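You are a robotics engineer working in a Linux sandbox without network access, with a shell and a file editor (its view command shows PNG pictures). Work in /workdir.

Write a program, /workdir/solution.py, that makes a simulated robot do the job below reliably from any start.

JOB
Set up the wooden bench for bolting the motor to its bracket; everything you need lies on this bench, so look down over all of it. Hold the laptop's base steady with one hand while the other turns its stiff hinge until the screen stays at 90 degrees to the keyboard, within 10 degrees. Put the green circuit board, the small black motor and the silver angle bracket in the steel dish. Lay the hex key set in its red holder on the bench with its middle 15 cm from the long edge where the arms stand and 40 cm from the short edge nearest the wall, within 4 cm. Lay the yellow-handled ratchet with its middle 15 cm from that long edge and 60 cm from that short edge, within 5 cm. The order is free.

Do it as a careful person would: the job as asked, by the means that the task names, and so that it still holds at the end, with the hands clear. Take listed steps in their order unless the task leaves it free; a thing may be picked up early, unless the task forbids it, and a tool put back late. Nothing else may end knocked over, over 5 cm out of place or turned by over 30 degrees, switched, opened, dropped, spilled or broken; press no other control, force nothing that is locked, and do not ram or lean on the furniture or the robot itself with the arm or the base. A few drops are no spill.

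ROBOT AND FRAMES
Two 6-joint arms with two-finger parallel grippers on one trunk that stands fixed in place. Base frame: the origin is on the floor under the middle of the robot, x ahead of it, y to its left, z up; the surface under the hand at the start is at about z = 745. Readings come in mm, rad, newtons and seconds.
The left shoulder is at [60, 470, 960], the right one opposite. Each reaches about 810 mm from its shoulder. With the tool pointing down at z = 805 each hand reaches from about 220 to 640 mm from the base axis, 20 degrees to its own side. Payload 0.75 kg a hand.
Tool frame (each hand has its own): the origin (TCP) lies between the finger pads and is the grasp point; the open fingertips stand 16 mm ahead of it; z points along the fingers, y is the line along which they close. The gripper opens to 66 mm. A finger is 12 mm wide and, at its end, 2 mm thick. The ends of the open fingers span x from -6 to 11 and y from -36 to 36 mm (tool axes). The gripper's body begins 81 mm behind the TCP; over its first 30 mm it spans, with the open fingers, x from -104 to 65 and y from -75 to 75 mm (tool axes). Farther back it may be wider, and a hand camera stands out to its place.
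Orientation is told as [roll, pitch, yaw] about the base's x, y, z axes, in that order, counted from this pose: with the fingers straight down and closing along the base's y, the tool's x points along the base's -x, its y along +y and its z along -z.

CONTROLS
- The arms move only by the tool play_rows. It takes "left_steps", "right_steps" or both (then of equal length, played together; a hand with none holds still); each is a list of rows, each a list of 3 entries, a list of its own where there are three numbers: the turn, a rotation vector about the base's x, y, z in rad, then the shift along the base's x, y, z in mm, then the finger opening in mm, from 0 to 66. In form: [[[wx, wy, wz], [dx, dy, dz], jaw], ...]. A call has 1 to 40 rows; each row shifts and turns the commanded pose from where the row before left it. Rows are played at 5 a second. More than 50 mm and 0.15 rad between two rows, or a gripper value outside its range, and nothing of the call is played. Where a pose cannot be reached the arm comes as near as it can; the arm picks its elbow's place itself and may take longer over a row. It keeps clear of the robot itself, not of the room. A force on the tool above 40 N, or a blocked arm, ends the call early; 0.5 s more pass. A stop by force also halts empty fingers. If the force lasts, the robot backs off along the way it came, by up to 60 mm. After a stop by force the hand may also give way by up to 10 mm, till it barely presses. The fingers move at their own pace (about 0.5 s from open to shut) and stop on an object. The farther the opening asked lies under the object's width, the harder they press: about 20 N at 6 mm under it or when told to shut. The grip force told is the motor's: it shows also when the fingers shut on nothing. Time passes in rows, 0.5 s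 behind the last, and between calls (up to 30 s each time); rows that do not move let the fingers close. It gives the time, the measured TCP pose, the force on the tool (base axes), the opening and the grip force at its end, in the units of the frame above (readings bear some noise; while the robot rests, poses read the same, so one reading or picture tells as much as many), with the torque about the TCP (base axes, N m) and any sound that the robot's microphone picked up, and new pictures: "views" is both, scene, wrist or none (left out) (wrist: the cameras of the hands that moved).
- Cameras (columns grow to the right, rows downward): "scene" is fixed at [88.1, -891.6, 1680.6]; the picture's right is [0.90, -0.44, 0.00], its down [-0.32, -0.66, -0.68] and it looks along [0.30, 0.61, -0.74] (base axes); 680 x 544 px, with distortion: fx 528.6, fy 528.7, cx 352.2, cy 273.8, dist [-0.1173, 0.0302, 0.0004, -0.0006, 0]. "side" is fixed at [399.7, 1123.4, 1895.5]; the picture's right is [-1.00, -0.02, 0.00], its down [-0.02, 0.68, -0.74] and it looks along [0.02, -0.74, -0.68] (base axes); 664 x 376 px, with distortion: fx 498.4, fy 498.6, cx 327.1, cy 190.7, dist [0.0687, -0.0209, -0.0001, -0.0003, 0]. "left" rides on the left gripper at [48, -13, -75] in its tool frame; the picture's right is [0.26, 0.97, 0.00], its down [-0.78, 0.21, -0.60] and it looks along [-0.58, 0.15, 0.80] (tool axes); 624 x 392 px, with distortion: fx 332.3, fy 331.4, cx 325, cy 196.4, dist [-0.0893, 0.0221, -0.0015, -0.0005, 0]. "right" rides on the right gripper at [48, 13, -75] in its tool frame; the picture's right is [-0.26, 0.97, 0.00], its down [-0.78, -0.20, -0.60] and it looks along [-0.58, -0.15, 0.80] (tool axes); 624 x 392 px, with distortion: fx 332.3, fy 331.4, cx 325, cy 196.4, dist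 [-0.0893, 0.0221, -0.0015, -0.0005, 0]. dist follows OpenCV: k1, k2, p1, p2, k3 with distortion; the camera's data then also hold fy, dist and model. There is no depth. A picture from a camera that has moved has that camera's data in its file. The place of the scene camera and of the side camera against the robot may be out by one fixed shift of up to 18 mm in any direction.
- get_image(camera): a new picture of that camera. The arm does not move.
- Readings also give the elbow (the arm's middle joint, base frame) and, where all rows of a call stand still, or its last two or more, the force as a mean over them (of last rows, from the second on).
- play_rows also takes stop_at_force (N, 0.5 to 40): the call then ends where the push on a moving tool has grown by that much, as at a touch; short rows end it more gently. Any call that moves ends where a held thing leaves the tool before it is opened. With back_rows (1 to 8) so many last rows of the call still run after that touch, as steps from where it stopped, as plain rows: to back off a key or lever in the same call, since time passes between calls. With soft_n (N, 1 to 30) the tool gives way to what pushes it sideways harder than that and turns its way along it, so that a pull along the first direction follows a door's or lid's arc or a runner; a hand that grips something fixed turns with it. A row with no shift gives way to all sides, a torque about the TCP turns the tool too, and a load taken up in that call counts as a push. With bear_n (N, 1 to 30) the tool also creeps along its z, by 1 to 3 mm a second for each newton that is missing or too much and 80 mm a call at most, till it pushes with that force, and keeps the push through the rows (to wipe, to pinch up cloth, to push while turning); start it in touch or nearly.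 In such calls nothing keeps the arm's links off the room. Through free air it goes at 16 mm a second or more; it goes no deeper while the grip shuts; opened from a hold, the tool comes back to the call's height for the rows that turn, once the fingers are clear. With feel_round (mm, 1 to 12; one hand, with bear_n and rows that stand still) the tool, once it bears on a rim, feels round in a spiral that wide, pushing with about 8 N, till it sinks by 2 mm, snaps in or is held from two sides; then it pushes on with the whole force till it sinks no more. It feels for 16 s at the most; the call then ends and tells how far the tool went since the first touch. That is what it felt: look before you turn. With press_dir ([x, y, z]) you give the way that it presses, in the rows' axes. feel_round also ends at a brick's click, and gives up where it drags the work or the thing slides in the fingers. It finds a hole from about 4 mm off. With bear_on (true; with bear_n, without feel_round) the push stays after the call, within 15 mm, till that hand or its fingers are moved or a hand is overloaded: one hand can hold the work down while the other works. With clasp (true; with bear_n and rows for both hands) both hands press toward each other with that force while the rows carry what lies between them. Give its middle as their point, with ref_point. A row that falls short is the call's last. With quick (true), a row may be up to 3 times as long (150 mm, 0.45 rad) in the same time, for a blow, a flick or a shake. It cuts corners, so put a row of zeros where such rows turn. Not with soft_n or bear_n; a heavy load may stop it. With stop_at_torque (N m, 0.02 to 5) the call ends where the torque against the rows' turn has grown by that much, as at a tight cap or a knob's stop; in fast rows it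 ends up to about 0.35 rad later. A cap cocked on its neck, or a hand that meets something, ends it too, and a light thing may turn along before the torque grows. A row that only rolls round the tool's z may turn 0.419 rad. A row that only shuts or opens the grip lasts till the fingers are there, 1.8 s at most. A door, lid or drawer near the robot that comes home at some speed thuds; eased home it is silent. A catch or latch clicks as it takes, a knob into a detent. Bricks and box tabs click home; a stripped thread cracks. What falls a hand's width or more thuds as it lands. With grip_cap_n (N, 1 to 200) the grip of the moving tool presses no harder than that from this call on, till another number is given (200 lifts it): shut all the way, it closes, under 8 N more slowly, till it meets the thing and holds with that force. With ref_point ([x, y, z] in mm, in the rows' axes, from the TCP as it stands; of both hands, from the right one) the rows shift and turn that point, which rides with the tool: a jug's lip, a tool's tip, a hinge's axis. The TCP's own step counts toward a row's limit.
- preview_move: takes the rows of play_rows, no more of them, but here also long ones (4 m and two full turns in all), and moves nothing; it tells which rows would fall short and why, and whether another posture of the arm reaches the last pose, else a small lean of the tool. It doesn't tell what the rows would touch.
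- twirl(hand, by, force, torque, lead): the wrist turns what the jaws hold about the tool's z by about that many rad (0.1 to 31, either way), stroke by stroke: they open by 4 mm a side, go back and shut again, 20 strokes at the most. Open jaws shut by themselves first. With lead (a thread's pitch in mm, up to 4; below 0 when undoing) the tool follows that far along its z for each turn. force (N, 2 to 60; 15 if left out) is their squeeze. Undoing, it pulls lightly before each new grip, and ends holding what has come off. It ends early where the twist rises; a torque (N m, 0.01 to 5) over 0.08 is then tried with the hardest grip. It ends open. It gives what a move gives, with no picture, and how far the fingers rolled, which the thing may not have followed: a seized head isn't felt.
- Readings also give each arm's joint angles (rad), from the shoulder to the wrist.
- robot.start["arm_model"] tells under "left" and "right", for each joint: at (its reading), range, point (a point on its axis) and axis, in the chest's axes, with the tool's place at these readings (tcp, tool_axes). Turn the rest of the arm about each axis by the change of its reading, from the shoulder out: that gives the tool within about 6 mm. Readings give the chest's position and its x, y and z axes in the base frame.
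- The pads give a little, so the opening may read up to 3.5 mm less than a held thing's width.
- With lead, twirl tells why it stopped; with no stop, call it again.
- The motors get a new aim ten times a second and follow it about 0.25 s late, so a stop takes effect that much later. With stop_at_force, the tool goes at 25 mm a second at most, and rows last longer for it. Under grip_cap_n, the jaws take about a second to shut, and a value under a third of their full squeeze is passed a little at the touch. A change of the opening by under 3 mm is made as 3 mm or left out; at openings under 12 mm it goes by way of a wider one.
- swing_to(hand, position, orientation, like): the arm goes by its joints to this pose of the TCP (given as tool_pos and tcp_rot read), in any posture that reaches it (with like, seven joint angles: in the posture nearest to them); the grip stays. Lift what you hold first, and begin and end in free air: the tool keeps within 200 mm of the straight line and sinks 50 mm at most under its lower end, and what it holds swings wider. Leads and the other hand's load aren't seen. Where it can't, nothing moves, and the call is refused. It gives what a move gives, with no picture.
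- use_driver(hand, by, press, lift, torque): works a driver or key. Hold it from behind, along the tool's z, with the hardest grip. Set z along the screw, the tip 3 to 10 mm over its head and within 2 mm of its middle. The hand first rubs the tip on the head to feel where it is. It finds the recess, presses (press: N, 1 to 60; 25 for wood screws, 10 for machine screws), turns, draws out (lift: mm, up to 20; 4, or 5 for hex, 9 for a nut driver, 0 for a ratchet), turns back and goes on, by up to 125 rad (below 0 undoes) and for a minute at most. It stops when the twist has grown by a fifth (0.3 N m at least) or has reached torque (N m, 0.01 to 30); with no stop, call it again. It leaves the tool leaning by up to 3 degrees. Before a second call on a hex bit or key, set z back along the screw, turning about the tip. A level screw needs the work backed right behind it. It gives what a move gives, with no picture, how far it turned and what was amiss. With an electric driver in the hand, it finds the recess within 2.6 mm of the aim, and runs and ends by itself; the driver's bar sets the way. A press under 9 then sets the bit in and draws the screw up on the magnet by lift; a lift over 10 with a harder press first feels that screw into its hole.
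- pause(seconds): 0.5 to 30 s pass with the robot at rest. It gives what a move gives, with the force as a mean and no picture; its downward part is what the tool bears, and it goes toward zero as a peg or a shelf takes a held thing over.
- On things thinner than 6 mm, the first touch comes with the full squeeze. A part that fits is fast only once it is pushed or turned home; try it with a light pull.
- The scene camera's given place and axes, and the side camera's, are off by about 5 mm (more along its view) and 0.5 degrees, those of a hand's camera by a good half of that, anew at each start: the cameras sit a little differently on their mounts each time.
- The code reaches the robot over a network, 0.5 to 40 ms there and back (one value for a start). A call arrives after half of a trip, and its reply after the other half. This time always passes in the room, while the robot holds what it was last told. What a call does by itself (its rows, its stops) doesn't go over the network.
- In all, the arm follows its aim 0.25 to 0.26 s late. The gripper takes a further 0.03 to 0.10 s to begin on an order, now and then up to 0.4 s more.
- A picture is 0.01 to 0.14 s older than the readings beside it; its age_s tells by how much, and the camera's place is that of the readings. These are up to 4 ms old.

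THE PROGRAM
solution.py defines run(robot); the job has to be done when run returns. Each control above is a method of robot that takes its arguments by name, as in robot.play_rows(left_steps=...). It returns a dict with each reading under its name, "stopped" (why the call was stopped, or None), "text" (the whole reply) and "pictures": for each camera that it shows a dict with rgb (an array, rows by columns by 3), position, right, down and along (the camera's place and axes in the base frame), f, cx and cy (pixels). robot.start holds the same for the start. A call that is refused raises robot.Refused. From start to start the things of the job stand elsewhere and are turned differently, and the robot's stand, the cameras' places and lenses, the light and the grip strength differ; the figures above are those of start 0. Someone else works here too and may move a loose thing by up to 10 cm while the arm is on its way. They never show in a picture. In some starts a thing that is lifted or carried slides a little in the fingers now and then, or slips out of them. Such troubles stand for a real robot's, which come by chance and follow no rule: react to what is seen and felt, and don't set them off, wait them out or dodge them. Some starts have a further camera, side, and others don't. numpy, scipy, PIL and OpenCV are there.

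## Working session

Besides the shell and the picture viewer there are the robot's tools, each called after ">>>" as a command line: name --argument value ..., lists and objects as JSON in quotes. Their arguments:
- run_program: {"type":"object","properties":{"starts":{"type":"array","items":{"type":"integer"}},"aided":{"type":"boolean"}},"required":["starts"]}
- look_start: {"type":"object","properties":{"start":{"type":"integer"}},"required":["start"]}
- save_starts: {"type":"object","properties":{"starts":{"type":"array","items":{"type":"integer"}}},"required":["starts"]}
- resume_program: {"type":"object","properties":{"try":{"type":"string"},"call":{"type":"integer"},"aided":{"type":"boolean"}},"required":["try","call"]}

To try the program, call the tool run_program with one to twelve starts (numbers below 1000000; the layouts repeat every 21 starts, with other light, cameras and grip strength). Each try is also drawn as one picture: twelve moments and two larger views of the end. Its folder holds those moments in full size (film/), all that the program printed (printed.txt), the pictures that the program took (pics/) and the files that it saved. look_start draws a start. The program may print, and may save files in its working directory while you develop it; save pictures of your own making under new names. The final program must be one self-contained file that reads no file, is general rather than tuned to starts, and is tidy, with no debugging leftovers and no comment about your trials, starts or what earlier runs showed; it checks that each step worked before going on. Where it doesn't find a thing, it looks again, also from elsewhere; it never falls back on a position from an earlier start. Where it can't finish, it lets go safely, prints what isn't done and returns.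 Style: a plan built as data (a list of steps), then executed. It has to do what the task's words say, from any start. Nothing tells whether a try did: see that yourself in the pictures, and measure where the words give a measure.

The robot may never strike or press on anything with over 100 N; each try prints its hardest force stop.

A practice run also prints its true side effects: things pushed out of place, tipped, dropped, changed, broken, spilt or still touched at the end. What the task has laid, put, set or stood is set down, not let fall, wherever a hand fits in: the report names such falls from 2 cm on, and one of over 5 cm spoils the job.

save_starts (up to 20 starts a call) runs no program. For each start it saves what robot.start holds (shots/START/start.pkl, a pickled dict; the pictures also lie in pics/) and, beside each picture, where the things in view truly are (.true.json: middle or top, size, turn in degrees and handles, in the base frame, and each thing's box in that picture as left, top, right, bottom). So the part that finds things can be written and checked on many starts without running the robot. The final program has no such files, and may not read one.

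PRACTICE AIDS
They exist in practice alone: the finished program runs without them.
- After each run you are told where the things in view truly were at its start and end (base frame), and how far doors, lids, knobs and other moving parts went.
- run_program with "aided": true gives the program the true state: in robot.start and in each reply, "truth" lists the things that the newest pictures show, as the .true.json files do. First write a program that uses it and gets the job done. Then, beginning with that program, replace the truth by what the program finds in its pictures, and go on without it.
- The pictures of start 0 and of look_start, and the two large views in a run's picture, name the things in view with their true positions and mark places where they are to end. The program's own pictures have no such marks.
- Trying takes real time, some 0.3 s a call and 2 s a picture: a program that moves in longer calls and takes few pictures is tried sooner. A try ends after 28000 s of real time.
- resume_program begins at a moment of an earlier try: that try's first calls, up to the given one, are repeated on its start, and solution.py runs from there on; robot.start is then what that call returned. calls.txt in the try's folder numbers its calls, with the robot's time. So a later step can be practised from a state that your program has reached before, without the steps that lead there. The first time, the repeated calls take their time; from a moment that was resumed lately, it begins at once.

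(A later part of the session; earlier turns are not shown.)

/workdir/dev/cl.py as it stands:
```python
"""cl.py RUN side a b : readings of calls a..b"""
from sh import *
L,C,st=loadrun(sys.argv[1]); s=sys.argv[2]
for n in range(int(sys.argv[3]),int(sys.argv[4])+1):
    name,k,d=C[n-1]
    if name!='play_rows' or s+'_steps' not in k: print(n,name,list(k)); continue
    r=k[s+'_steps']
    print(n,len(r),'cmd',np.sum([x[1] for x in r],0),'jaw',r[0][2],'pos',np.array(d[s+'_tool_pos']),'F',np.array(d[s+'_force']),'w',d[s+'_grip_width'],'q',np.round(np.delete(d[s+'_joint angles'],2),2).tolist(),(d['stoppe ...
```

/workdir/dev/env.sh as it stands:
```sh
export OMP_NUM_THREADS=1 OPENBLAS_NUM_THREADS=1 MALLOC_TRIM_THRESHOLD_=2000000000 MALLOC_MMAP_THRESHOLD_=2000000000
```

```bash
cd /workdir/dev && . ./env.sh; grep -h "slide \|slid " ../runs/027_start290/log.txt ../runs/027_start311/log.txt ../runs/027_start332/log.txt | cut -c1-150; python cl.py 027_start290 left 108 121 | cut -c1-110;  python cl.py 027_start290 right 207 219 | cut -c1-110; python cl.py 027_start311 left 54 100 | cut -c1-110
```

```text
[34 158s] slide laptop left [-43. -52.   0.] [724. 452. 766.] lean 28 [ 0.4  0.1 -0.9] ([641.0, 296.0, 754.0], -130.0, 0, [745.0, 764.0])
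[63 240s]  slid ([620.0, 272.0, 754.0], -129.0, 0, [745.0, 764.0])
[63 240s] slide laptop left [-24. -30.   0.] [704. 431. 767.] lean 20 [ 0.3 -0.  -0.9] ([620.0, 272.0, 754.0], -129.0, 0, [745.0, 764.0])
[82 320s]  slid ([596.0, 242.0, 754.0], -129.0, 0, [745.0, 764.0])
[102 446s] slide laptop left [36. 44. -0.] [447. 111. 772.] lean 20 [ 0.3  0.2 -0.9] ([596.0, 242.0, 754.0], -129.0, 0, [745.0, 764.0])
[122 527s]  slid ([634.0, 283.0, 754.0], -129.0, 0, [745.0, 764.0])
[201 759s] slide ratchet right [-60. -36.   0.] [ 630. -129.  764.] lean 44 [ 0.7  0.1 -0.7] ([629.0, -133.0, 761.0], -45.0, 0, [745.0, 777.0])
[220 796s]  slid ([563.0, -176.0, 761.0], -16.0, 0, [745.0, 777.0])
[49 177s] slide laptop left [-43. -53.   0.] [720. 461. 765.] lean 35 [ 0.5  0.2 -0.8] ([641.0, 296.0, 754.0], -130.0, 0, [745.0, 764.0])
[82 264s]  slid ([623.0, 276.0, 754.0], -129.0, 0, [745.0, 764.0])
[82 264s] slide laptop left [-33. -41.   0.] [702. 444. 766.] lean 28 [ 0.5  0.1 -0.9] ([623.0, 276.0, 754.0], -129.0, 0, [745.0, 764.0])
[101 343s]  slid ([601.0, 248.0, 754.0], -130.0, 0, [745.0, 764.0])
[121 465s] slide laptop left [32. 39. -0.] [465. 115. 772.] lean 20 [ 0.3  0.2 -0.9] ([601.0, 248.0, 754.0], -130.0, 0, [745.0, 764.0])
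[140 544s]  slid ([624.0, 275.0, 754.0], -128.0, 0, [745.0, 764.0])
[230 814s] slide ratchet right [-59. -37.   0.] [ 624. -116.  765.] lean 35 [ 0.6  0.1 -0.8] ([629.0, -133.0, 761.0], -45.0, 0, [745.0, 777.0])
[249 851s]  slid ([575.0, -175.0, 761.0], -14.0, 0, [745.0, 777.0])
[49 174s] slide laptop left [-43. -53.   0.] [722. 461. 766.] lean 28 [ 0.4  0.2 -0.9] ([641.0, 296.0, 754.0], -130.0, 0, [745.0, 764.0])
[82 260s]  slid ([618.0, 269.0, 754.0], -129.0, 0, [745.0, 764.0])
[82 260s] slide laptop left [-24. -30.   0.] [700. 437. 767.] lean 20 [ 0.3  0.1 -0.9] ([618.0, 269.0, 754.0], -129.0, 0, [745.0, 764.0])
[102 338s]  slid ([600.0, 245.0, 754.0], -129.0, 0, [745.0, 764.0])
[122 456s] slide laptop left [33. 41. -0.] [467. 110. 772.] lean 20 [ 0.3  0.2 -0.9] ([600.0, 245.0, 754.0], -129.0, 0, [745.0, 764.0])
[143 533s]  slid ([636.0, 293.0, 754.0], -128.0, 0, [745.0, 764.0])
[225 747s] slide ratchet right [-60. -36.   0.] [ 631. -120.  764.] lean 44 [ 0.7  0.1 -0.7] ([629.0, -133.0, 761.0], -45.0, 0, [745.0, 777.0])
[244 785s]  slid ([571.0, -174.0, 761.0], -17.0, 0, [745.0, 777.0])
108 5 cmd [ -4.2  -0.1 -10.9] jaw 0.0 pos [429.2  98.4 795. ] F [ 3.2 -2.7  3.8] w 0.0 q [0.92, 0.79, 1.29, -0
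109 5 cmd [ 6.4 -8.5 -9.7] jaw 0.0 pos [435.4  90.2 785.5] F [-2.5  4.4  3.6] w 0.0 q [0.92, 0.82, 1.27, -0.42
110 6 cmd [ -7.3  12.1 -20.7] jaw 0.0 pos [428.3  98.8 766.6] F [0.2 0.9 5. ] w 0.0 q [0.92, 0.84, 1.3, -0.41,
111 5 cmd [ 5.3 -9.6  9.6] jaw 0.0 pos [433.3  93.7 772.8] F [-8.5 10.8  4.7] w 0.0 q [0.92, 0.85, 1.26, -0.41
112 9 cmd [10.3 14.  12.4] jaw 0.0 pos [437.4 109.  766.1] F [ 10.4 -14.5  -8. ] w 0.0 q [0.9, 0.83, 1.31, -0.
113 7 cmd [11.  11.   1.1] jaw 0.0 pos [443.6 116.9 765.3] F [  9.  -18.   -8.4] w 0.0 q [0.87, 0.82, 1.34, -0
114 7 cmd [13.6  8.6  6.4] jaw 0.0 pos [444.1 117.5 765.8] F [ -7.5 -11.   -8.7] w 0.0 q [0.87, 0.82, 1.34, -0
115 7 cmd [13.1  9.   5.3] jaw 0.0 pos [456.4 123.6 770.6] F [-9.7 -8.5 -9.7] w 0.0 q [0.85, 0.82, 1.33, -0.42
116 8 cmd [ 3.5 16.3 -6.3] jaw 0.0 pos [463.4 134.7 770.5] F [  5.3 -23.7  -9.3] w 0.0 q [0.82, 0.8, 1.36, -0.
117 7 cmd [10.7 10.3  2.9] jaw 0.0 pos [469.1 141.3 772.1] F [ -5.  -15.5  -8.3] w 0.0 q [0.81, 0.8, 1.36, -0.
118 7 cmd [ 7.4 13.8 -0.5] jaw 0.0 pos [483.2 159.6 774.2] F [ -4.8 -10.3  -8.7] w 0.0 q [0.76, 0.8, 1.36, -0.
119 7 cmd [-31.6 -34.9 -12.5] jaw 0.0 pos [469.5 141.9 776.6] F [-7.3  8.3  0. ] w 0.0 q [0.81, 0.8, 1.35, -0.
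120 8 cmd [ 2.8  0.8 59.1] jaw 0.0 pos [469.1 143.7 818.4] F [ 4.1 -4.7 -8.6] w 0.0 q [0.8, 0.72, 1.33, -0.4, 
121 get_image ['camera']
207 5 cmd [ -5.9  -4.8 -17.5] jaw 0.0 pos [ 646.8 -119.6  787.6] F [2.8 1.9 6.1] w 0.0 q [0.62, 1.02, 1.0, -0.
208 6 cmd [ 3.9  9.2 -7. ] jaw 0.0 pos [ 650.  -113.9  776.4] F [-14.2 -10.7   7.4] w 0.0 q [0.62, 1.06, 0.97,
209 6 cmd [ -5.1 -10.2 -22.1] jaw 0.0 pos [ 647.8 -117.4  764.7] F [4.4 4.9 7.4] w 0.0 q [0.62, 1.07, 0.99, -0
210 11 cmd [-10.1  -1.1  22.5] jaw 0.0 pos [ 636.  -125.8  767.5] F [21.3 15.1 -6.1] w 0.0 q [0.62, 1.02, 1.1,
211 7 cmd [-13.7  -7.   -0.3] jaw 0.0 pos [ 623.  -133.1  768.9] F [17.7 12.4 -5.3] w 0.0 q [0.62, 0.96, 1.2, 
212 7 cmd [-12.9  -7.3  -0.5] jaw 0.0 pos [ 610.4 -139.6  768.5] F [14.3 10.4 -4.2] w 0.0 q [0.63, 0.92, 1.3, 
213 7 cmd [-12.   -8.5  -0.3] jaw 0.0 pos [ 598.8 -147.6  769.1] F [16.6 11.7 -5.9] w 0.0 q [0.63, 0.88, 1.38,
214 7 cmd [-13.6  -7.   -2.2] jaw 0.0 pos [ 586.6 -154.   769.9] F [15.3 10.1 -6.1] w 0.0 q [0.63, 0.84, 1.46,
215 7 cmd [-12.2  -7.7  -0.5] jaw 0.0 pos [ 574.3 -160.2  770.4] F [15.4 11.4 -4.7] w 0.0 q [0.64, 0.81, 1.53,
216 7 cmd [ -9.4 -10.1  -0.9] jaw 0.0 pos [ 563.1 -168.1  771.3] F [15.  11.9 -4.8] w 0.0 q [0.64, 0.77, 1.6, 
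217 5 cmd [23.4 11.9 -3.1] jaw 0.0 pos [ 582.1 -157.4  769.6] F [-13.3 -10.4   7.1] w 0.0 q [0.64, 0.83, 1.47,
218 8 cmd [-1.2  0.  62.3] jaw 0.0 pos [ 579.9 -158.   809.9] F [ 11.9  10.3 -11. ] w 0.0 q [0.63, 0.74, 1.49,
219 get_image ['camera']
54 7 cmd [ -5.5  -3.9 -31. ] jaw 0.0 pos [736.  466.  792.6] F [0.2 0.4 4.4] w 0.0 q [0.07, 1.03, 0.92, -0.36,
55 5 cmd [ 7.3  4.9 -7.2] jaw 0.0 pos [741.2 467.9 781.6] F [-14.7   0.3   5.6] w 0.0 q [0.07, 1.06, 0.9, -0.3
56 6 cmd [ -9.3  -4.2 -22.3] jaw 0.0 pos [736.1 468.1 768.7] F [2.9 0.6 7.1] w 0.0 q [0.07, 1.06, 0.93, -0.41,
57 11 cmd [ -2.7 -13.   22.3] jaw 0.0 pos [730.6 468.  771.4] F [ 8.7  5.2 -4.7] w 0.0 q [0.07, 1.04, 0.98, -0
58 7 cmd [ -6.8 -14.4  -0.1] jaw 0.0 pos [726.  465.4 774.2] F [31.7  7.5 -6.4] w 0.0 q [0.08, 1.02, 1.01, -0.
59 7 cmd [ -3.4 -15.4  -1. ] jaw 0.0 pos [723.  462.6 775.3] F [31.6 11.2 -4.1] w 0.0 q [0.09, 1.0, 1.04, -0.4
60 7 cmd [ -4.1 -16.4  -1.5] jaw 0.0 pos [720.7 456.9 777.1] F [23.2 15.3 -2.7] w 0.0 q [0.09, 0.99, 1.06, -0.
61 7 cmd [ -2.9 -12.9   2.8] jaw 0.0 pos [718.9 453.3 777.7] F [25.3 17.4 -3.5] w 0.0 q [0.1, 0.98, 1.07, -0.5
62 7 cmd [ -6.3 -14.4  -3. ] jaw 0.0 pos [716.1 448.8 779. ] F [27.9 21.5 -2.3] w 0.0 q [0.11, 0.97, 1.09, -0.
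63 7 cmd [ -7.7 -11.7  -9.1] jaw 0.0 pos [713.7 447.7 779.7] F [-10.5   1.    2. ] w 0.0 q [0.11, 0.96, 1.12, 
64 10 cmd [-12.3 -15.9 -23. ] jaw 0.0 pos [714.5 446.4 779.8] F [7.6 5.5 4.3] w 0.0 q [0.11, 0.96, 1.12, -0.52
65 7 cmd [ -7.1 -13.7  -8.4] jaw 0.0 pos [713.8 446.3 779.8] F [35.2  8.7  4.6] w 0.0 q [0.11, 0.96, 1.12, -0.
66 7 cmd [ -7.  -13.8  -8. ] jaw 0.0 pos [710.3 443.1 779.4] F [23.1 13.5  8.4] w 0.0 q [0.12, 0.95, 1.13, -0.
67 7 cmd [ -2.  -13.8  -5.1] jaw 0.0 pos [710.4 442.6 779.5] F [24.6 15.7 14.3] w 0.0 q [0.12, 0.95, 1.14, -0.
68 7 cmd [ -6.6 -13.9  -7.1] jaw 0.0 pos [709.4 441.7 779.5] F [ 3.1 24.9 14.3] w 0.0 q [0.12, 0.94, 1.14, -0.
69 7 cmd [ -7.8 -13.4  -8.1] jaw 0.0 pos [708.9 443.3 780.1] F [-8.9  1.4  1. ] w 0.1 q [0.12, 0.94, 1.15, -0.
70 9 cmd [ -5.6 -17.1 -16.3] jaw 0.0 pos [709.9 442.2 780.1] F [-18.2   9.8   7.8] w 0.0 q [0.12, 0.95, 1.13, 
71 8 cmd [ -7.4 -15.2 -10.6] jaw 0.0 pos [710.  441.5 779.9] F [ 3.6 10.8  8.9] w 0.0 q [0.12, 0.95, 1.14, -0.
72 7 cmd [ -7.6 -13.4  -8.3] jaw 0.0 pos [709.9 441.2 780.1] F [12.6 17.7  8.9] w 0.0 q [0.12, 0.94, 1.14, -0.
73 7 cmd [ -7.7 -13.4  -8.4] jaw 0.0 pos [708.1 440.4 780.2] F [22.7 18.7 10.5] w 0.0 q [0.12, 0.94, 1.15, -0.
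74 7 cmd [ -7.6 -13.6  -8.1] jaw 0.0 pos [707.1 440.7 780.4] F [-8.5  1.7  2.3] w 0.1 q [0.12, 0.94, 1.16, -0.
75 10 cmd [-12.5 -15.8 -23.9] jaw 0.0 pos [707.5 440.1 780.3] F [16.9  5.2  5.1] w 0.0 q [0.13, 0.94, 1.16, -0
76 7 cmd [ -6.5 -14.2  -8.8] jaw 0.0 pos [707.4 439.6 780.4] F [16.6 11.6  4.7] w 0.0 q [0.13, 0.94, 1.16, -0.
77 7 cmd [ -6.7 -14.1  -8.6] jaw 0.0 pos [706.4 438.1 780.3] F [32.2 14.7  9. ] w 0.0 q [0.13, 0.94, 1.16, -0.
78 7 cmd [ -7.  -14.   -8.9] jaw 0.0 pos [705.  439.2 780.6] F [-10.6   2.4   0.8] w 0.0 q [0.13, 0.93, 1.17, 
79 6 cmd [13.7 19.9 -7.2] jaw 0.0 pos [720.4 455.8 780.9] F [-22.7   1.9   5.4] w 0.0 q [0.09, 0.98, 1.06, -0.
80 9 cmd [ 4.7 -3.9 71.1] jaw 0.0 pos [719.8 453.7 819.8] F [ 3.  -0.6 -8.9] w 0.0 q [0.09, 0.92, 1.03, -0.39,
81 get_image ['camera']
82 get_image ['camera']
83 5 cmd [ -3.8   2.6 -22.6] jaw 0.0 pos [722.1 454.  829.7] F [-26.3   1.4   1.8] w 0.0 q [0.08, 0.96, 0.9, -
84 get_image ['camera']
85 get_image ['camera']
86 get_image ['camera']
87 7 cmd [  0.7  -7.9 -32.8] jaw 0.0 pos [721.1 450.3 796.7] F [-18.2   2.1   4.1] w 0.0 q [0.08, 1.0, 0.91, -
88 5 cmd [  0.2  -0.8 -18.6] jaw 0.0 pos [721.9 449.5 780.2] F [-11.4   1.7   5.1] w 0.0 q [0.09, 1.04, 0.91, 
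89 5 cmd [ -0.4   3.3 -11.4] jaw 0.0 pos [720.9 449.4 766.3] F [-25.2   1.1   5.5] w 0.0 q [0.08, 1.06, 0.89, 
90 9 cmd [ -9.6 -15.2  15.3] jaw 0.0 pos [714.  450.1 769. ] F [32.2  2.6 -5.8] w 0.0 q [0.09, 1.03, 0.96, -0.
91 7 cmd [ -5.6 -14.9   1. ] jaw 0.0 pos [710.1 447.7 772.2] F [26.8  7.1 -5.9] w 0.0 q [0.1, 1.0, 1.0, -0.32,
92 7 cmd [ -4.5 -16.   -0.8] jaw 0.0 pos [707.2 443.  774.2] F [22.2 11.8 -4.6] w 0.0 q [0.1, 0.99, 1.02, -0.3
93 7 cmd [ -5.5 -15.3  -0. ] jaw 0.0 pos [703.5 432.3 776.7] F [27.7 13.5 -3.2] w 0.0 q [0.12, 0.98, 1.03, -0.
94 7 cmd [-5.2 -8.9  1.8] jaw 0.0 pos [698.7 420.9 779.6] F [32.  10.9 -3.3] w 0.0 q [0.14, 0.95, 1.08, -0.37,
95 8 cmd [ -8.7 -11.1  -0.9] jaw 0.0 pos [692.3 410.7 782.8] F [31.  10.9 -2.2] w 0.0 q [0.16, 0.92, 1.13, -0.
96 8 cmd [-7.4 -6.5  1.6] jaw 0.0 pos [681.6 379.  784.8] F [15.3  3.2  3. ] w 0.0 q [0.22, 0.9, 1.17, -0.39, 
97 6 cmd [19.6 35.4 -1. ] jaw 0.0 pos [694.6 397.7 785.4] F [-23.9   2.7   4.5] w 0.0 q [0.18, 0.95, 1.05, -0.
98 9 cmd [ 4.1 -4.3 70.4] jaw 0.0 pos [693.9 396.7 822.9] F [ 1.7  0.6 -9.2] w 0.0 q [0.18, 0.89, 1.03, -0.31,
99 5 cmd [-1.7  6.6  7. ] jaw 0.0 pos [694.9 398.9 834.9] F [13.6 -3.2 -6.2] w 0.0 q [0.18, 0.86, 1.06, -0.32,
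100 get_image ['camera']
```

```bash
cd /workdir && ls && ls dev src && wc -l src/*.py && cat dev/build.sh && cat dev/ed.py
```

```text
dev
pics
runs
shots
solution.py
src
src_v1
start0
dev:
__pycache__
a.txt
a1.py
a2.py
b.txt
b1.py
b2.py
b3.py
b4.py
b5.py
b6.py
b7.py
build.sh
cams4.pkl
cl.py
colours.pkl
d0.txt
d1.txt
diag.py
dry.py
dry_a.txt
dry_b.txt
ed.py
env.sh
exp1.py
exp2.py
exp3.py
f1.py
f2.py
f3.py
f4.py
f5.py
faults_014_start4.pkl
faults_015_start1.pkl
faults_015_start2.pkl
faults_015_start3.pkl
faults_015_start5.pkl
fits.pkl
fits0.pkl
fits1.pkl
fixedcams.pkl
g1.py
g2.py
g3.py
g4.py
held.py
j1.py
j10.py
j11.py
j11_0.pkl
j11_1.pkl
j12.py
j13.py
j2.py
j3.py
j3_0.pkl
j3_0.txt
j3_1.pkl
j3_1.txt
j4.py
j5.py
j6.py
j6_0.txt
j6_1.txt
j7.py
j8.py
j9.py
k1.py
k2.py
k3.py
k4.py
k5.py
k6.py
k7.py
kin.py
l1.py
l2.py
l3.py
l4.py
l5.py
l6.py
lids
m.png
m1.py
m2.png
m2.py
m3.py
m4.py
m5.py
main.py
mont.py
o0.pkl
o1.pkl
o1.txt
o2.txt
p1.py
p2.py
r1.py
r2.py
rapid.py
sh.py
slim.py
solution_023.py
solution_024.py
solution_027.py
stub.py
stub_drop.py
stub_res.py
surveys
sv.py
syn.py
syn_a.txt
syn_b.txt
t1.py
t2.py
t3.py
t4.py
t5.py
t6.py
t7.py
t8.py
t9.py
top.py
tr.py
truth.py
truthlist.py
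util.py
v1.py
v10.py
v10r.py
v11.py
v12.py
v12r.py
v13.py
v2.py
v20.py
v21.py
v3.py
v4.py
v5.py
v6.py
v7.py
v8.py
v9.py

src:
a_base.py
b_shapes.py
c_view.py
d_arm.py
e_lid.py
f_moves.py
g_world.py
h_skills.py
i_plan.py
  122 src/a_base.py
  157 src/b_shapes.py
  408 src/c_view.py
  317 src/d_arm.py
  126 src/e_lid.py
  122 src/f_moves.py
  270 src/g_world.py
  315 src/h_skills.py
   41 src/i_plan.py
 1878 total
#!/bin/sh
cd /workdir; cat src/[a-z]_*.py > dev/main.py
def edit(p,*pairs):
    p='/workdir/src/'+p+'.py'; s=open(p).read()
    for a,b in pairs:
        if isinstance(a,tuple):
            i=s.index(a[0]); j=s.index(a[1],i) if a[1] else len(s); s=s[:i]+b+s[j:]
        else:
            assert a in s,a; s=s.replace(a,b)
    open(p,'w').write(s)
```

```bash
cd /workdir && cat src/d_arm.py
```

```text
# ------------------------------------------------------------------ the arms

UPPER_ARM, FOREARM, WRIST_TO_TCP, FINGERTIP = 305.9, 300.0, 199.8, 16.0
UPPER_ARM_BEND = 0.1974
STRETCH = 596.0                 # farthest that the wrist is sent from the shoulder
JOINT_LOW = np.array([-2.0, -1.7, 0.1, -2.6, 0.22, -2.95])    # the wrist stays bent one way
JOINT_HIGH = np.array([2.0, 1.19, 3.0, 2.6, 2.14, 2.95])
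JOINT_SWEEP = np.array([500.0, 500.0, 400.0, 150.0, 200.0, 90.0])     # mm of travel per rad
JOINT_PLAY = np.array([3, 16, 10, 3, 6, 3]) / 1000     # a moving joint trails its aim by this
PARKED = np.array([1.62, -0.55, 2.05, 0.0, 1.64, 0.0])     # over the platform, out of the cameras' way
USUAL_POSTURES = np.array([[0, 0, 1.5, 0, 1.7, 0], [0.9, 0.5, 1.1, 0, 1.5, 0]])
FAULT_SPREAD = np.array([0.04, 0.04, 0.04, 0.09, 0.05, 0.05, 7, 7, 4])
FAULT_DRIFT = np.repeat([0.0025, 1.0], [6, 3])             # from one picture to the next
OPEN, SHUT, EMPTY = 66.0, 0.0, 0.6      # fingers that shut on nothing read less than EMPTY
NO_LOAD = np.zeros((0, 4))

# One finger as balls (x, outward, z, radius), from its sections (z, x from, x to, thickness).
FINGER = np.array([(x, thick / 2, z, thick / 2)
                   for z, x0, x1, thick in ((14, -3, 9, 4), (7, -6, 10, 6), (0, -10, 12, 8),
                                            (-10, -14, 14, 12), (-20, -18, 17, 16),
                                            (-33, -24, 22, 21), (-47, -30, 26, 25),
                                            (-62, -24, 24, 25))
                   for x in np.linspace(x0 + thick / 2, x1 - thick / 2, 3)]
                  + [(x, 28, -66, 15) for x in (-8, 0, 8)])
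FINGER_BALLS = 2 * len(FINGER)
# Rail, housing, wrist and camera mounts as balls (x, y, z, radius), with a safety margin.
PALM = np.array([(0, y, -84, 26) for y in np.linspace(-58, 58, 6)]
                + [(0, 0, -110, 36), (0, 0, -140, 38), (0, 0, -170, 40), (0, 0, -200, 44),
                   (-80, -14, -108, 33), (-80, 14, -108, 33), (-45, 0, -118, 22),
                   (54, -12, -83, 22), (54, 12, -83, 22), (30, 0, -86, 16)], float)


def cheapest_path(cost, is_clear):
    """The nodes that lead from node 0 to node 1 by clear links; None if no such path is found."""
    is_clear = cache(is_clear)
    for _ in range(6 * len(cost)):
        total, before = dijkstra(cost, indices=0, return_predecessors=True)
        if np.isinf(total[1]):
            break
        path = [1]
        while path[0] != 0:
            path.insert(0, before[path[0]])
        blocked = next((link for link in zip(path, path[1:]) if not is_clear(*link)), None)
        if not blocked:
            return path
        cost[blocked] = cost[blocked[::-1]] = 0
    return None


class Arm:
    """Kinematics of one arm. Joint angles are as read; poses are true ones, if not said otherwise."""

    def __init__(self, side):
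        self.side = side
        self.sign = 1 if side == "right" else -1
        self.shoulder = np.array([60.0, -470.0 * self.sign, 960.0])
        self.fault = Error(9)           # of the six joint readings, and of the shoulder's place
        self.load = NO_LOAD             # balls of the held thing, in tool axes
        self.failures = []              # tool poses at which taking a thing has not worked

    def fault_covariance(self):
        """The joints may be well out, but only so that the TCP keeps near its reading."""
        information = np.diag(1 / FAULT_SPREAD ** 2)
        for joints in USUAL_POSTURES:
            slopes = 1e4 * (self.forward(joints + 1e-4 * np.eye(6))[0] - self.forward(joints)[0])
            information[:6, :6] += slopes @ slopes.T / 7.0 ** 2
        return np.linalg.inv(information)

    def forward(self, joints):
        """Pose of the tool and place of the elbow, as they would be read at these joint angles."""
        waist, lift, bend, roll, pitch, spin = np.moveaxis(joints, -1, 0)
        base = about(2, self.sign * waist)
        elbow = self.shoulder + UPPER_ARM * (base @ about(1, lift + UPPER_ARM_BEND))[..., 2]
        forearm = base @ about(1, lift + bend)
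        rot = forearm @ about(2, self.sign * roll) @ about(1, pitch) @ about(2, self.sign * spin)
        return elbow + FOREARM * forearm[..., 2] + WRIST_TO_TCP * rot[..., 2], rot, elbow

    def true_pose(self, joints):
        pos, rot, _ = self.forward(joints + self.fault.pose[:6])
        return pos + self.fault.pose[6:], rot

    def solve(self, pos, rot):
        """Joint angles for poses, and the room left to the limits in mm (below 0: too far)."""
        wrist = pos - WRIST_TO_TCP * rot[..., 2] - self.shoulder - self.fault.pose[6:]
        out, high, far = length(wrist[..., :2]), wrist[..., 2], length(wrist)
        cosine = (UPPER_ARM ** 2 + far ** 2 - FOREARM ** 2) / (2 * UPPER_ARM * far)
        upper = np.arctan2(out, high) - np.arccos(cosine.clip(-1, 1))
        fore = np.arctan2(out - UPPER_ARM * np.sin(upper), high - UPPER_ARM * np.cos(upper))
        rest = inverse(about(2, heading(wrist)) @ about(1, fore)) @ rot
        joints = np.stack([self.sign * heading(wrist), upper - UPPER_ARM_BEND,
                           fore - upper + UPPER_ARM_BEND, self.sign * heading(rest[..., 2]),
                           np.arccos(rest[..., 2, 2].clip(-1, 1)),
                           self.sign * np.arctan2(rest[..., 2, 1], -rest[..., 2, 0])], -1) - self.fault.pose[:6]
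        slack = np.minimum(joints - JOINT_LOW, JOINT_HIGH - joints).min(-1)
        return joints, np.minimum(150 * slack, STRETCH - far)

    def tool_balls(self, jaw):
        fingers = [(FINGER + [0, jaw / 2, 0, 0]) * [1, side, 1, 1] for side in (1, -1)]
        return np.vstack(fingers + [self.load, PALM])

    def balls(self, joints, jaw):
        """Middles and radii of balls that cover fingers, load, hand and arm, in that order."""
        pos, rot = self.true_pose(joints)
        elbow = self.forward(joints)[2]
        tool = self.tool_balls(jaw)
        wrist = pos - WRIST_TO_TCP * rot[..., 2]
        links = ([wrist + (elbow - wrist) * t for t in np.linspace(0.12, 1, 8)]
                 + [elbow + (self.shoulder - elbow) * t for t in (0.2, 0.4, 0.6)])
        middles = np.concatenate([pos[..., None, :] + tool[:, :3] @ inverse(rot),
                                  np.stack(links, -2)], -2)
        return middles, np.r_[tool[:, 3], 42, 42, 40, 36, 36, 40, 48, 52, 60, 52, 46]

    def gaps(self, joints, jaw, solids):
        middles, radii = self.balls(joints, jaw)
        return distance(middles, solids) - radii

    def clearance(self, joints, jaw, solids):
        return self.gaps(joints, jaw, solids).min(-1)

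    def as_solids(self, joints, jaw):
        middles, radii = self.balls(joints, jaw)
        keep = np.r_[np.arange(1, FINGER_BALLS, 3), np.arange(FINGER_BALLS, len(radii))]
        return [Solid(middles[i], np.eye(3), np.zeros(3), radii[i] + 12) for i in keep]

    def exposure(self, joints, solids):
        """How much worse it is to carry a thing here than low over the bare bench."""
        pos = self.forward(joints)[0]
        covered = distance(pos * [1, 1, 0] + (BENCH_Z + 30) * UP, solids, 28) < 28
        return (pos[..., 2] - BENCH_Z - 70).clip(0) / 50 + 2 * covered

    def route(self, start, goal, jaw, solids, margin=22.0):
        """Corner points of a short path through joint space that keeps clear of the solids."""
        def room(joints):
            """Clearance beyond the margin, which shrinks toward ends that lie in tight places."""
            away = np.abs(joints[:, None] - ends) @ JOINT_SWEEP
            wanted = np.minimum(margin, (at_ends - 1.5 + 0.08 * away).min(1))
            return self.clearance(joints, jaw, solids) - wanted

        def is_clear(a, b):
            return room(np.linspace(a, b, 2 + int(np.abs(b - a) @ JOINT_SWEEP / 18))).min() > 0

        ends = np.array([start, goal])
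        at_ends = self.clearance(ends, jaw, solids)
        if at_ends[1] < -8:
            raise Trouble(f"something is where the {self.side} hand is to go")
        if not len(self.load) and is_clear(start, goal):
            return list(ends)
        rng = np.random.default_rng(0)
        for count, stray in ((140, 90), (260, 200)):
            pos, rot = self.true_pose(start + (goal - start) * rng.uniform(-0.2, 1.2, (count, 1)).clip(0, 1))
            pos += stray * rng.uniform(0.2, 1, (count, 1)) * rng.normal([0, 0, 0.8], [1, 1, 0.7], (count, 3))
            nodes = self.solve(pos, rot)[0].clip(JOINT_LOW, JOINT_HIGH)
            nodes = np.vstack([ends, nodes[room(nodes) > 0]])
            cost = length((nodes[:, None] - nodes) * JOINT_SWEEP)
            if len(self.load):
                cost *= 1 + self.exposure(np.linspace(nodes[:, None], nodes, 9)[1::2], solids).mean(0)
            path = cheapest_path(cost + 60, lambda a, b: is_clear(nodes[a], nodes[b]))
            if path:
                return list(nodes[path])
        raise Trouble(f"no clear way for the {self.side} hand")


class Hand(Arm):
    """An arm of the robot itself: moves it and keeps its newest readings."""

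    def __init__(self, robot, side, readings):
        super().__init__(side)
        self.robot = robot
        self.readings = readings        # shared by both hands
        self.mount = Error(6)           # of its camera
        self.mount_merit = -0.01 * length(MOUNT_SHIFTS / [2.5, 2.5, 3.5]) ** 2
        self.jaw = OPEN
        self.held = 0.0                 # the opening at which the load was gripped
        self.lag = np.zeros(6)          # how far each joint's aim lies from its reading

    def reading(self, name):
        return np.array(self.readings[f"{self.side}_{name}"], float)

    @property
    def joints(self):
        return np.delete(self.reading("joint angles"), 2)

    @property
    def read_pose(self):
        rot = Rotation.from_euler("xyz", self.reading("tcp_rot")).as_matrix() @ TOOL_DOWN
        return self.reading("tool_pos"), rot

    @property
    def pose(self):
        return self.true_pose(self.joints)

    @property
    def width(self):
        return float(self.reading("grip_width"))

    def play(self, rows, **options):
        """Plays rows of (turn, shift); returns why they were stopped, or None."""
        rows = [[np.asarray(w, float).tolist(), np.asarray(d, float).tolist(), float(self.jaw)]
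                for w, d in rows]
        for first in range(0, len(rows), 40):
            try:
                reply = self.robot.play_rows(**{f"{self.side}_steps": rows[first:first + 40]},
                                             **options)
            except self.robot.Refused as refusal:
                raise Trouble(f"the {self.side} hand's move was refused: {refusal}")
            self.readings.update(reply)
            if reply["stopped"]:
                return reply["stopped"]
        return None

    def rest(self, rows=1, **options):
        return self.play([(np.zeros(3), np.zeros(3))] * rows, **options)

    def grip(self, jaw):
        self.jaw = jaw
        self.rest(3)

    def trace(self, corners, pace, pressing=False, **options):
        """Moves through these joint angles, `pace` mm a row, aiming ahead of each joint's play."""
        path = [self.joints]
        for corner in corners:
            count = 2 + int(np.abs(corner - path[-1]) @ JOINT_SWEEP / 6)
            path.extend(np.linspace(path[-1], corner, count)[1:])
        lags = [self.lag]
        for step in np.diff(path, axis=0):
            most = np.maximum(JOINT_PLAY, lags[-1] * np.sign(step))
            ahead = np.minimum(lags[-1] * np.sign(step) + 10 * np.abs(step), most)
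            lags.append(np.where(step == 0, lags[-1], ahead * np.sign(step)))
        aims = np.add(path, lags)
        pos, rot, _ = self.forward(aims)
        rows = np.r_[0, np.cumsum(np.maximum(length(np.diff(pos, axis=0)) / pace,
                                             length(turn_between(rot[:-1], rot[1:])) / 0.13) + 1e-6)]
        marks = np.linspace(0, rows[-1], int(rows[-1]) + 2)
        marks = np.r_[0, marks[1] / 3, marks[1:-1], marks[-1] - marks[1] / 3, marks[-1], marks[-1]]
        pos, rot, _ = self.forward(np.transpose([np.interp(marks, rows, aim) for aim in aims.T]))
        stopped = self.play(zip(turn_between(rot[:-1], rot[1:]), np.diff(pos, axis=0)), **options)
        self.lag = aims[-1] - self.joints if pressing else lags[-1].clip(-JOINT_PLAY, JOINT_PLAY)
        self.lag *= not stopped
        if len(self.load) and self.width < 0.4 * self.held:
            raise Slipped(f"what the {self.side} hand held has slipped")
        if stopped:
            raise Stopped(f"the {self.side} hand was stopped: {stopped}")

    def line(self, pos, rot=None, pace=14.0, **options):
        """Moves straight to a true pose."""
        here, axes = self.pose
        twist = np.zeros(3) if rot is None else turn_between(axes, rot)
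        share = np.linspace(0, 1, 2 + int(length(pos - here) / 15 + length(twist) / 0.1))[1:, None]
        joints, slack = self.solve(here + share * (pos - here), turn(share * twist) @ axes)
        if slack[-1] < -15:
            raise Trouble(f"the {self.side} hand does not reach {np.round(pos)}")
        self.trace(joints, pace, **options)

    def settle(self, pos, rot, within=2.0, moves=4):
        """Takes up what the soft joints leave of a move."""
        for _ in range(moves):
            if length(self.pose[0] - pos) < within:
                return
            with suppress(Stopped):     # at full stretch the joints' friction can pass for a touch
                self.line(pos, rot)

    def approach(self, pos, rot, offsets, pace=10.0):
        """Closes in by stages, each of which takes up the last one's miss without turning back."""
        for offset in offsets:
            self.line(pos + offset, rot, pace)

    def lower(self, pos, rot):
        """Lowers the load to this pose, and a little on unless something bears it."""
        try:
            for depth in (3, 9):
                self.line(pos - depth * UP, rot, 7, pressing=True)
                if self.pose[0][2] > pos[2] - depth + 3:
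                    return
        except Stopped:
            if self.pose[0][2] > pos[2] + 12:
                raise

    def push(self, pos, rot, way, far):
        """Pushes so far beyond this place, by short stages that keep the soft arm on its line."""
        stops = 0
        for _ in range(int(far / 5) + 10):
            off = self.pose[0] - pos
            if off @ way > far - 3 or stops > 3:
                return
            rise = np.clip(off[2] + 1, 0, 4)        # a push that bears down makes things stick
            try:
                self.line(pos + min(off @ way + 15, far + 5) * way + rise * UP, rot, 5, pressing=True)
            except Stopped:
                stops += 1

    def let_go(self):
        """Lowers whatever still hangs in the fingers till something bears it, and opens them."""
        for _ in range(6 if len(self.load) and self.width > EMPTY else 0):
            high = self.pose[0][2]
            self.rest(15, bear_n=4, press_dir=[0, 0, -1])
            if high - self.pose[0][2] < 20:
                break
        self.load = NO_LOAD
        self.grip(min(OPEN, self.width + 12))

    def travel(self, joints, solids):
        """Goes to these joint angles by a clear way; with a load, or after a stop, more slowly."""
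        def attempt(pace):
            self.trace(self.route(self.joints, joints, max(self.jaw, self.width), solids)[1:], pace)

        try:
            attempt(26.0 if len(self.load) else 42.0)
        except Stopped:
            attempt(14.0)

    def go(self, pos, rot, solids):
        joints, slack = self.solve(pos, rot)
        if slack < -6:
            raise Trouble(f"the {self.side} hand does not reach {np.round(pos)}")
        self.travel(joints, solids)
```

```bash
cd /workdir && cat src/h_skills.py src/i_plan.py
```

```text
# ------------------------------------------------------------------ turning the screen

def shifted(pose, other, mm, degrees):
    return length(pose[:2] - other[:2]) > mm or abs(wrap(pose[YAW] - other[YAW])) > rad(degrees)


def confirm(work, hand, shape, planned, point):
    """Checks that a thing still lies as planned; returns where this point of it is now."""
    if shifted(work.measure(shape), planned, 14, 4):
        raise Trouble(f"the {shape.name} is not where it was")
    work.calibrate(hand)
    (origin, axes), (new_origin, new_axes) = frame(planned), frame(work[shape].pose)
    return new_origin + new_axes @ axes.T @ (point - origin)


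def screen_is_upright(work):
    return LAPTOP in work and abs(work[LAPTOP].pose[LID] - UPRIGHT) < rad(7)


def put_aside(work, shape, lane):
    """Moves a thing to a free place near by, out of this lane."""
    here = work[shape].pose[:2]
    places = bench_poses(here + grid(*[np.arange(-200, 201, 25)] * 2), 8)
    merit = room_for(shape, places, work[BENCH], work.solids(shape, BENCH) + lane, 70)
    merit -= 0.06 * length(places[:, :2] - here) + 0.03 * np.abs(places[:, 0] - 330)
    chosen = np.argsort(-merit)[:120]
    move_thing(work, shape, places[chosen], merit[chosen])


def slide(work, shape, spots, shift):
    """Slides a thing over the bench, with the shut fingers at one of these spots beside it."""
    planned, way = work[shape].pose, shift / length(shift)
    hand, pos, rot = plan_slide(work.hands, work[shape], spots, shift, work.solids(shape, BENCH))
    work.park(work.other(hand))
    hand.jaw = SHUT
    hand.go(pos - 22 * way + 50 * UP, rot, work.obstacles(hand))
    pos = confirm(work, hand, shape, planned, pos)
    hand.approach(pos - 22 * way, rot, np.outer([28, 10, 0], UP))
    hand.settle(pos - 22 * way, rot, 5)
    try:
        hand.push(pos, rot, way, length(shift))
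    finally:
        work.note(work[shape].slid(way * max((hand.pose[0] - pos) @ way, 0)), 10)
        hand.settle(hand.pose[0] - 22 * way, rot, 10)
        hand.settle(hand.pose[0] + 50 * UP, rot, 12)
        work.measure(shape)


def slide_laptop(work, travel):
    """Slides the laptop so far along its hinge, or first makes room for it and for the hand."""
    laptop = work[LAPTOP]
    origin, axes = frame(laptop.pose)
    way = np.sign(travel) * axes[:, 0]
    lane = [base_solid(laptop.slid(far * way).pose) for far in (-55, abs(travel) + 55)]
    for thing in work.known():
        if thing.shape.grips and thing.gap_to(lane) < 5:
            return put_aside(work, thing.shape, lane)
    if work.home is None:
        work.home = origin
    spots = origin - (LAPTOP_HALF[0] + 6) * way + np.outer(LAPTOP_BALANCE + np.array([0, 20, 40]), axes[:, 1])
    slide(work, LAPTOP, spots, abs(travel) * way)


def bring_within_reach(work):
    laptop, solids = work[LAPTOP], work.solids(LAPTOP, BENCH)
    for travel in (15, -15, 30, -30, 45, -45, 60, -60, 75, -75):
        try:
            plan_lid(work.hands, laptop.slid(travel * frame(laptop.pose)[1][:, 0]).pose, solids)
        except Stuck:
            continue
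        return slide_laptop(work, travel + np.copysign(8, travel))
    raise Stuck("no way to reach the laptop with both hands")


def laptop_is_home(work):
    return work.home is None or length(work[LAPTOP].pose[:2] - work.home[:2]) < 38


def slide_laptop_back(work):
    origin, axes = frame(work[LAPTOP].pose)
    travel = (work.home - origin) @ axes[:, 0]
    for share in (0.8, 0.6, 0.45):
        with suppress(Stuck):
            return slide_laptop(work, share * travel)
    raise Stuck("no way to reach the side of the laptop")


def turn_screen(work):
    """One hand presses on the palm rest while the other pushes the lid near its top edge."""
    work.need(LAPTOP)
    laptop, solids = work[LAPTOP].pose, work.solids(LAPTOP, BENCH)
    try:
        holder, pos, rot, pusher, spot, push_rot, face = plan_lid(work.hands, laptop, solids)
    except Stuck:
        return bring_within_reach(work)

    def contact(*angles):
        return lid_contact(pusher, work[LAPTOP].pose, np.array(angles), spot, push_rot, face)[0]

    work.park(pusher)
    holder.jaw = pusher.jaw = SHUT
    holder.go(pos + 50 * UP, rot, work.obstacles(holder))
    pos = confirm(work, holder, LAPTOP, laptop, pos)
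    holder.approach(pos, rot, np.outer([28, 8], UP))
    holder.rest(10, bear_n=10, press_dir=[0, 0, -1], bear_on=True)
    if length(holder.pose[0] - pos) > 22:
        raise Trouble("the hand has not come to rest on the laptop's base")
    pusher.go(contact(laptop[LID] + face * 0.16)[0], push_rot, work.obstacles(pusher))
    work.calibrate(pusher)
    angle, miss = laptop[LID], np.zeros(3)
    for _ in range(3):
        path, _ = pusher.solve(contact(*np.linspace(angle, UPRIGHT, 8)) + miss, push_rot)
        pusher.trace(path, 8, pressing=True)
        angle = work.measure(LAPTOP)[LID]
        miss = pusher.pose[0] - contact(angle)[0]
        if face * (angle - UPRIGHT) < rad(4.5) or length(miss) > 45:
            break
    pusher.settle(contact(UPRIGHT + face * 0.25)[0], push_rot, 12)
    work.park(pusher)
    holder.settle(pos + 50 * UP, rot, 12)
    work.park(holder)
    work.measure(LAPTOP)


# ------------------------------------------------------------------ moving things

def take(work, shape, hand, grasp):
    """Looks closely, grips and lifts; returns the grasp as it came out."""
    def look():
        work.inspect(hand, shape)
        if shifted(work[shape].pose, planned, 22, 14):
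            raise Trouble(f"the {shape.name} lies otherwise than planned")
        return tool_at(work[shape].pose, grasp)

    planned = work[shape].pose
    work.park(work.other(hand))
    hand.jaw = OPEN
    pos, rot = tool_at(planned, grasp)
    hand.go(pos + rot @ LOOK, rot, work.obstacles(hand))
    pos, rot = look()
    hand.jaw = opening(grasp.width, True)
    hand.line(pos + rot @ HOVER * 1.15, rot)
    pos, rot = look()
    hand.approach(pos, rot, np.outer([0.55, 0.2, 0], rot @ HOVER))
    if length(hand.pose[0] - pos) > 12:
        raise Trouble(f"the {hand.side} hand does not get to the {shape.name}")
    hand.grip(SHUT)
    if not -5 < hand.width - grasp.width < 5 or hand.width < EMPTY:
        raise Trouble(f"the fingers have missed the {shape.name}: they are {hand.width:.0f} mm apart")
    thing = work[shape]
    (pos, rot), (origin, axes) = hand.pose, frame(thing.pose)
    points = origin + thing.points(20) @ axes.T
    hand.load, hand.held = np.c_[(points - pos) @ rot, np.full(len(points), 3)], hand.width
    work.lose(shape, pos)
    work.blanks.clear()
    hand.settle(pos + UP * raised(thing.pose), rot, 12)
    return grasp._replace(pos=(pos - origin) @ axes)


def find_dish(work, hand, grasp, place):
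    """Looks at the dish past the load, and follows it if it has been moved; returns the place."""
    for _ in range(2):
        before = work.dish_place
        work.inspect(hand, DISH)
        place = place + work.dish_place - before
        if length(work.dish_place - before) < 15:
            return place
        pos, rot = tool_at(place, grasp)
        hand.line(hand.pose[0] + 25 * UP)
        hand.go(pos + UP * (raised(place) + 15), rot, work.obstacles(hand))
    raise Trouble("the dish does not stay in one place")


def look_in_dish(work, shape, hand):
    view = work.inspect(hand, DISH)
    merit, found = recognise(view, work.in_dish(shape.name), 45, [])
    if merit < 0.7:
        raise Slipped(f"the {shape.name} is not to be seen in the dish")
    work.note(found)


def put(work, shape, hand, grasp, place):
    """Carries the held thing to its place, sets it down there and looks at it."""
    pos, rot = tool_at(place, grasp)
    hand.go(pos + UP * raised(place), rot, work.obstacles(hand))
    if on_dish(place):
        place = find_dish(work, hand, grasp, place)
        pos, rot = tool_at(place, grasp)
    hand.approach(pos, rot, np.outer([0.6, 0.22], UP * raised(place)))
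    hand.lower(pos, rot)
    if not on_dish(place) and hand.pose[0][2] > pos[2] + 13:
        raise Trouble(f"something lies where the {shape.name} is to go")
    hand.load = NO_LOAD
    hand.grip(opening(grasp.width, False))
    work.note(Thing(shape, place))
    hand.settle(hand.pose[0] + rot @ HOVER, rot, 15)
    hand.line(pos + rot @ LOOK, rot)
    hand.grip(OPEN)
    if on_dish(place):
        look_in_dish(work, shape, hand)
    else:
        work.inspect(hand, shape)


def trace_slip(work, shape, hand, grasp, place):
    """A thing that has slipped near the dish, and is nowhere on the bench, has fallen into the dish."""
    spot = hand.pose[0]
    work.lose(shape, spot)
    if on_dish(place) and DISH in work and length(spot[:2] - work.dish_place[:2]) < 130:
        inside = place - work.dish_place
        back_off(work)
        work.survey(2)
        if shape not in work and DISH in work:
            work.note(Thing(shape, inside + work.dish_place))
            pos, rot = tool_at(inside + work.dish_place, grasp)
            work.park(work.other(hand))
            hand.go(pos + rot @ LOOK, rot, work.obstacles(hand))
            look_in_dish(work, shape, hand)


def draw_nearer(work, shape):
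    """Rakes a thing toward the nearer shoulder."""
    origin, axes = frame(work[shape].pose)
    middle = origin + axes @ shape.grips[0].point * [1, 1, 0]
    inward = min(((hand.shoulder - middle) * [1, 1, 0] for hand in work.hands), key=length)
    way = inward / length(inward)
    line = middle - np.outer(np.arange(150), way)
    behind = line[distance(line, work[shape].solids()) > 6][:1]
    slide(work, shape, behind, 70 * way)


def move_thing(work, shape, places, merit):
    """Takes a thing to the best of these places, or one leg of the way; else puts it back."""
    thing = work[shape]
    if all(length(thing.pose[:2] - hand.shoulder[:2]) > 590
           and rate(hand, shape, thing.pose[None], [], True).max() < -8 for hand in work.hands):
        with suppress(Stuck):
            return draw_nearer(work, shape)
    try:
        hand, grasp, place = plan_move(work.hands, thing, places, merit, work[BENCH], work.solids(shape, BENCH))
    except Trouble:
        work.lose(shape, thing.pose)
        raise
    hand.failures.append(tool_at(thing.pose, grasp))
    grasp = take(work, shape, hand, grasp)
    hand.failures.pop()
    try:
        put(work, shape, hand, grasp, place)
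    except Slipped:
        trace_slip(work, shape, hand, grasp, place)
        raise
    except Trouble:
        if len(hand.load):
            put(work, shape, hand, grasp, thing.pose)
        raise


def is_in_dish(work, shape):
    return shape.name in work.contents


def put_in_dish(work, shape):
    work.need(shape, DISH)
    middle = work[DISH].pose[:2]
    yaws = np.arange(24) * np.pi / 12
    boards = np.c_[about(2, yaws) @ [0, -16, DISH_FLOOR[1]] + np.r_[middle, 0], yaws, 0 * yaws]
    boards = np.vstack([boards, boards + np.pi * np.eye(5)[YAW]])
    if shape is BOARD:
        solids = work.solids(BENCH, BOARD, BRACKET, MOTOR)
        merit = [max(-60, *(rate(hand, MOTOR, packed(MOTOR, middle, board)[:2], solids, False).max()
                            for hand in work.hands)) for board in boards[:24]]
        move_thing(work, shape, boards, np.tile(merit, 2))
    elif is_in_dish(work, BOARD):
        places = packed(shape, middle, work.in_dish(BOARD.name).pose)
        move_thing(work, shape, places, np.zeros(len(places)))
    else:
        raise Stuck("the circuit board has to go in first")


def bench_spot(work, from_long_edge, from_short_edge):
    """A place measured from the edge where the arms stand and from the wall's end of the bench."""
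    middle, axes = frame(work[BENCH].pose)
    return (middle + axes @ [from_long_edge - BENCH_HALF[0], BENCH_HALF[1] - from_short_edge, 0])[:2]


def is_laid(work, shape, spot, within):
    return shape in work and length(work[shape].pose[:2] - bench_spot(work, *spot)) < 0.6 * within


def lay(work, shape, spot, within):
    work.need(shape)
    goal = bench_spot(work, *spot)
    places = bench_poses(goal + grid(*[np.array([0, -0.25, 0.25]) * within] * 2), 24)
    room = room_for(shape, places, work[BENCH], work.solids(shape, BENCH), 30)
    move_thing(work, shape, places, room - 0.7 * length(places[:, :2] - goal))


def back_off(work):
    """After trouble: sets down what is held, lets go, and draws back from whatever is near."""
    for hand in work.hands:
        if len(hand.load) or hand.clearance(hand.joints, hand.width, work.solids()) < 20:
            with suppress(Trouble):
                hand.let_go()
                pos, rot = hand.pose
                hand.settle(pos + rot @ HOVER, rot, 12)


def review(work):
    """Takes the hands away and measures once more what has been set up."""
    work.park()
    for shape in (LAPTOP, HEX_KEYS, RATCHET):
        if shape in work:
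            work.measure(shape)


# ------------------------------------------------------------------ the job

Step = namedtuple("Step", "text action check details")

PLAN = [
    Step("turn the laptop's screen to 90 degrees", turn_screen, screen_is_upright, {}),
    Step("leave the laptop where it stood", slide_laptop_back, laptop_is_home, {}),
    Step("put the circuit board in the dish", put_in_dish, is_in_dish, dict(shape=BOARD)),
    Step("put the motor in the dish", put_in_dish, is_in_dish, dict(shape=MOTOR)),
    Step("put the angle bracket in the dish", put_in_dish, is_in_dish, dict(shape=BRACKET)),
    Step("lay the hex key set at its place", lay, is_laid, dict(shape=HEX_KEYS, spot=(150, 400), within=40)),
    Step("lay the ratchet at its place", lay, is_laid, dict(shape=RATCHET, spot=(150, 600), within=50)),
]
PASSES, TRIES = 3, 12


def carry_out(work, step):
    tries = TRIES
    while tries > 0 and not step.check(work, **step.details):
        tries -= 1
        try:
            step.action(work, **step.details)
        except Trouble as trouble:
            print(f"{step.text}: {trouble}")
            back_off(work)
            if isinstance(trouble, Stuck):
                tries -= 5


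def run(robot):
    work = Workplace(robot)
    for _ in range(PASSES):
        for step in PLAN:
            carry_out(work, step)
        with suppress(Trouble):
            review(work)
        undone = [step for step in PLAN if not step.check(work, **step.details)]
        if not undone:
            return
    for step in undone:
        print(f"NOT DONE: {step.text}")
```

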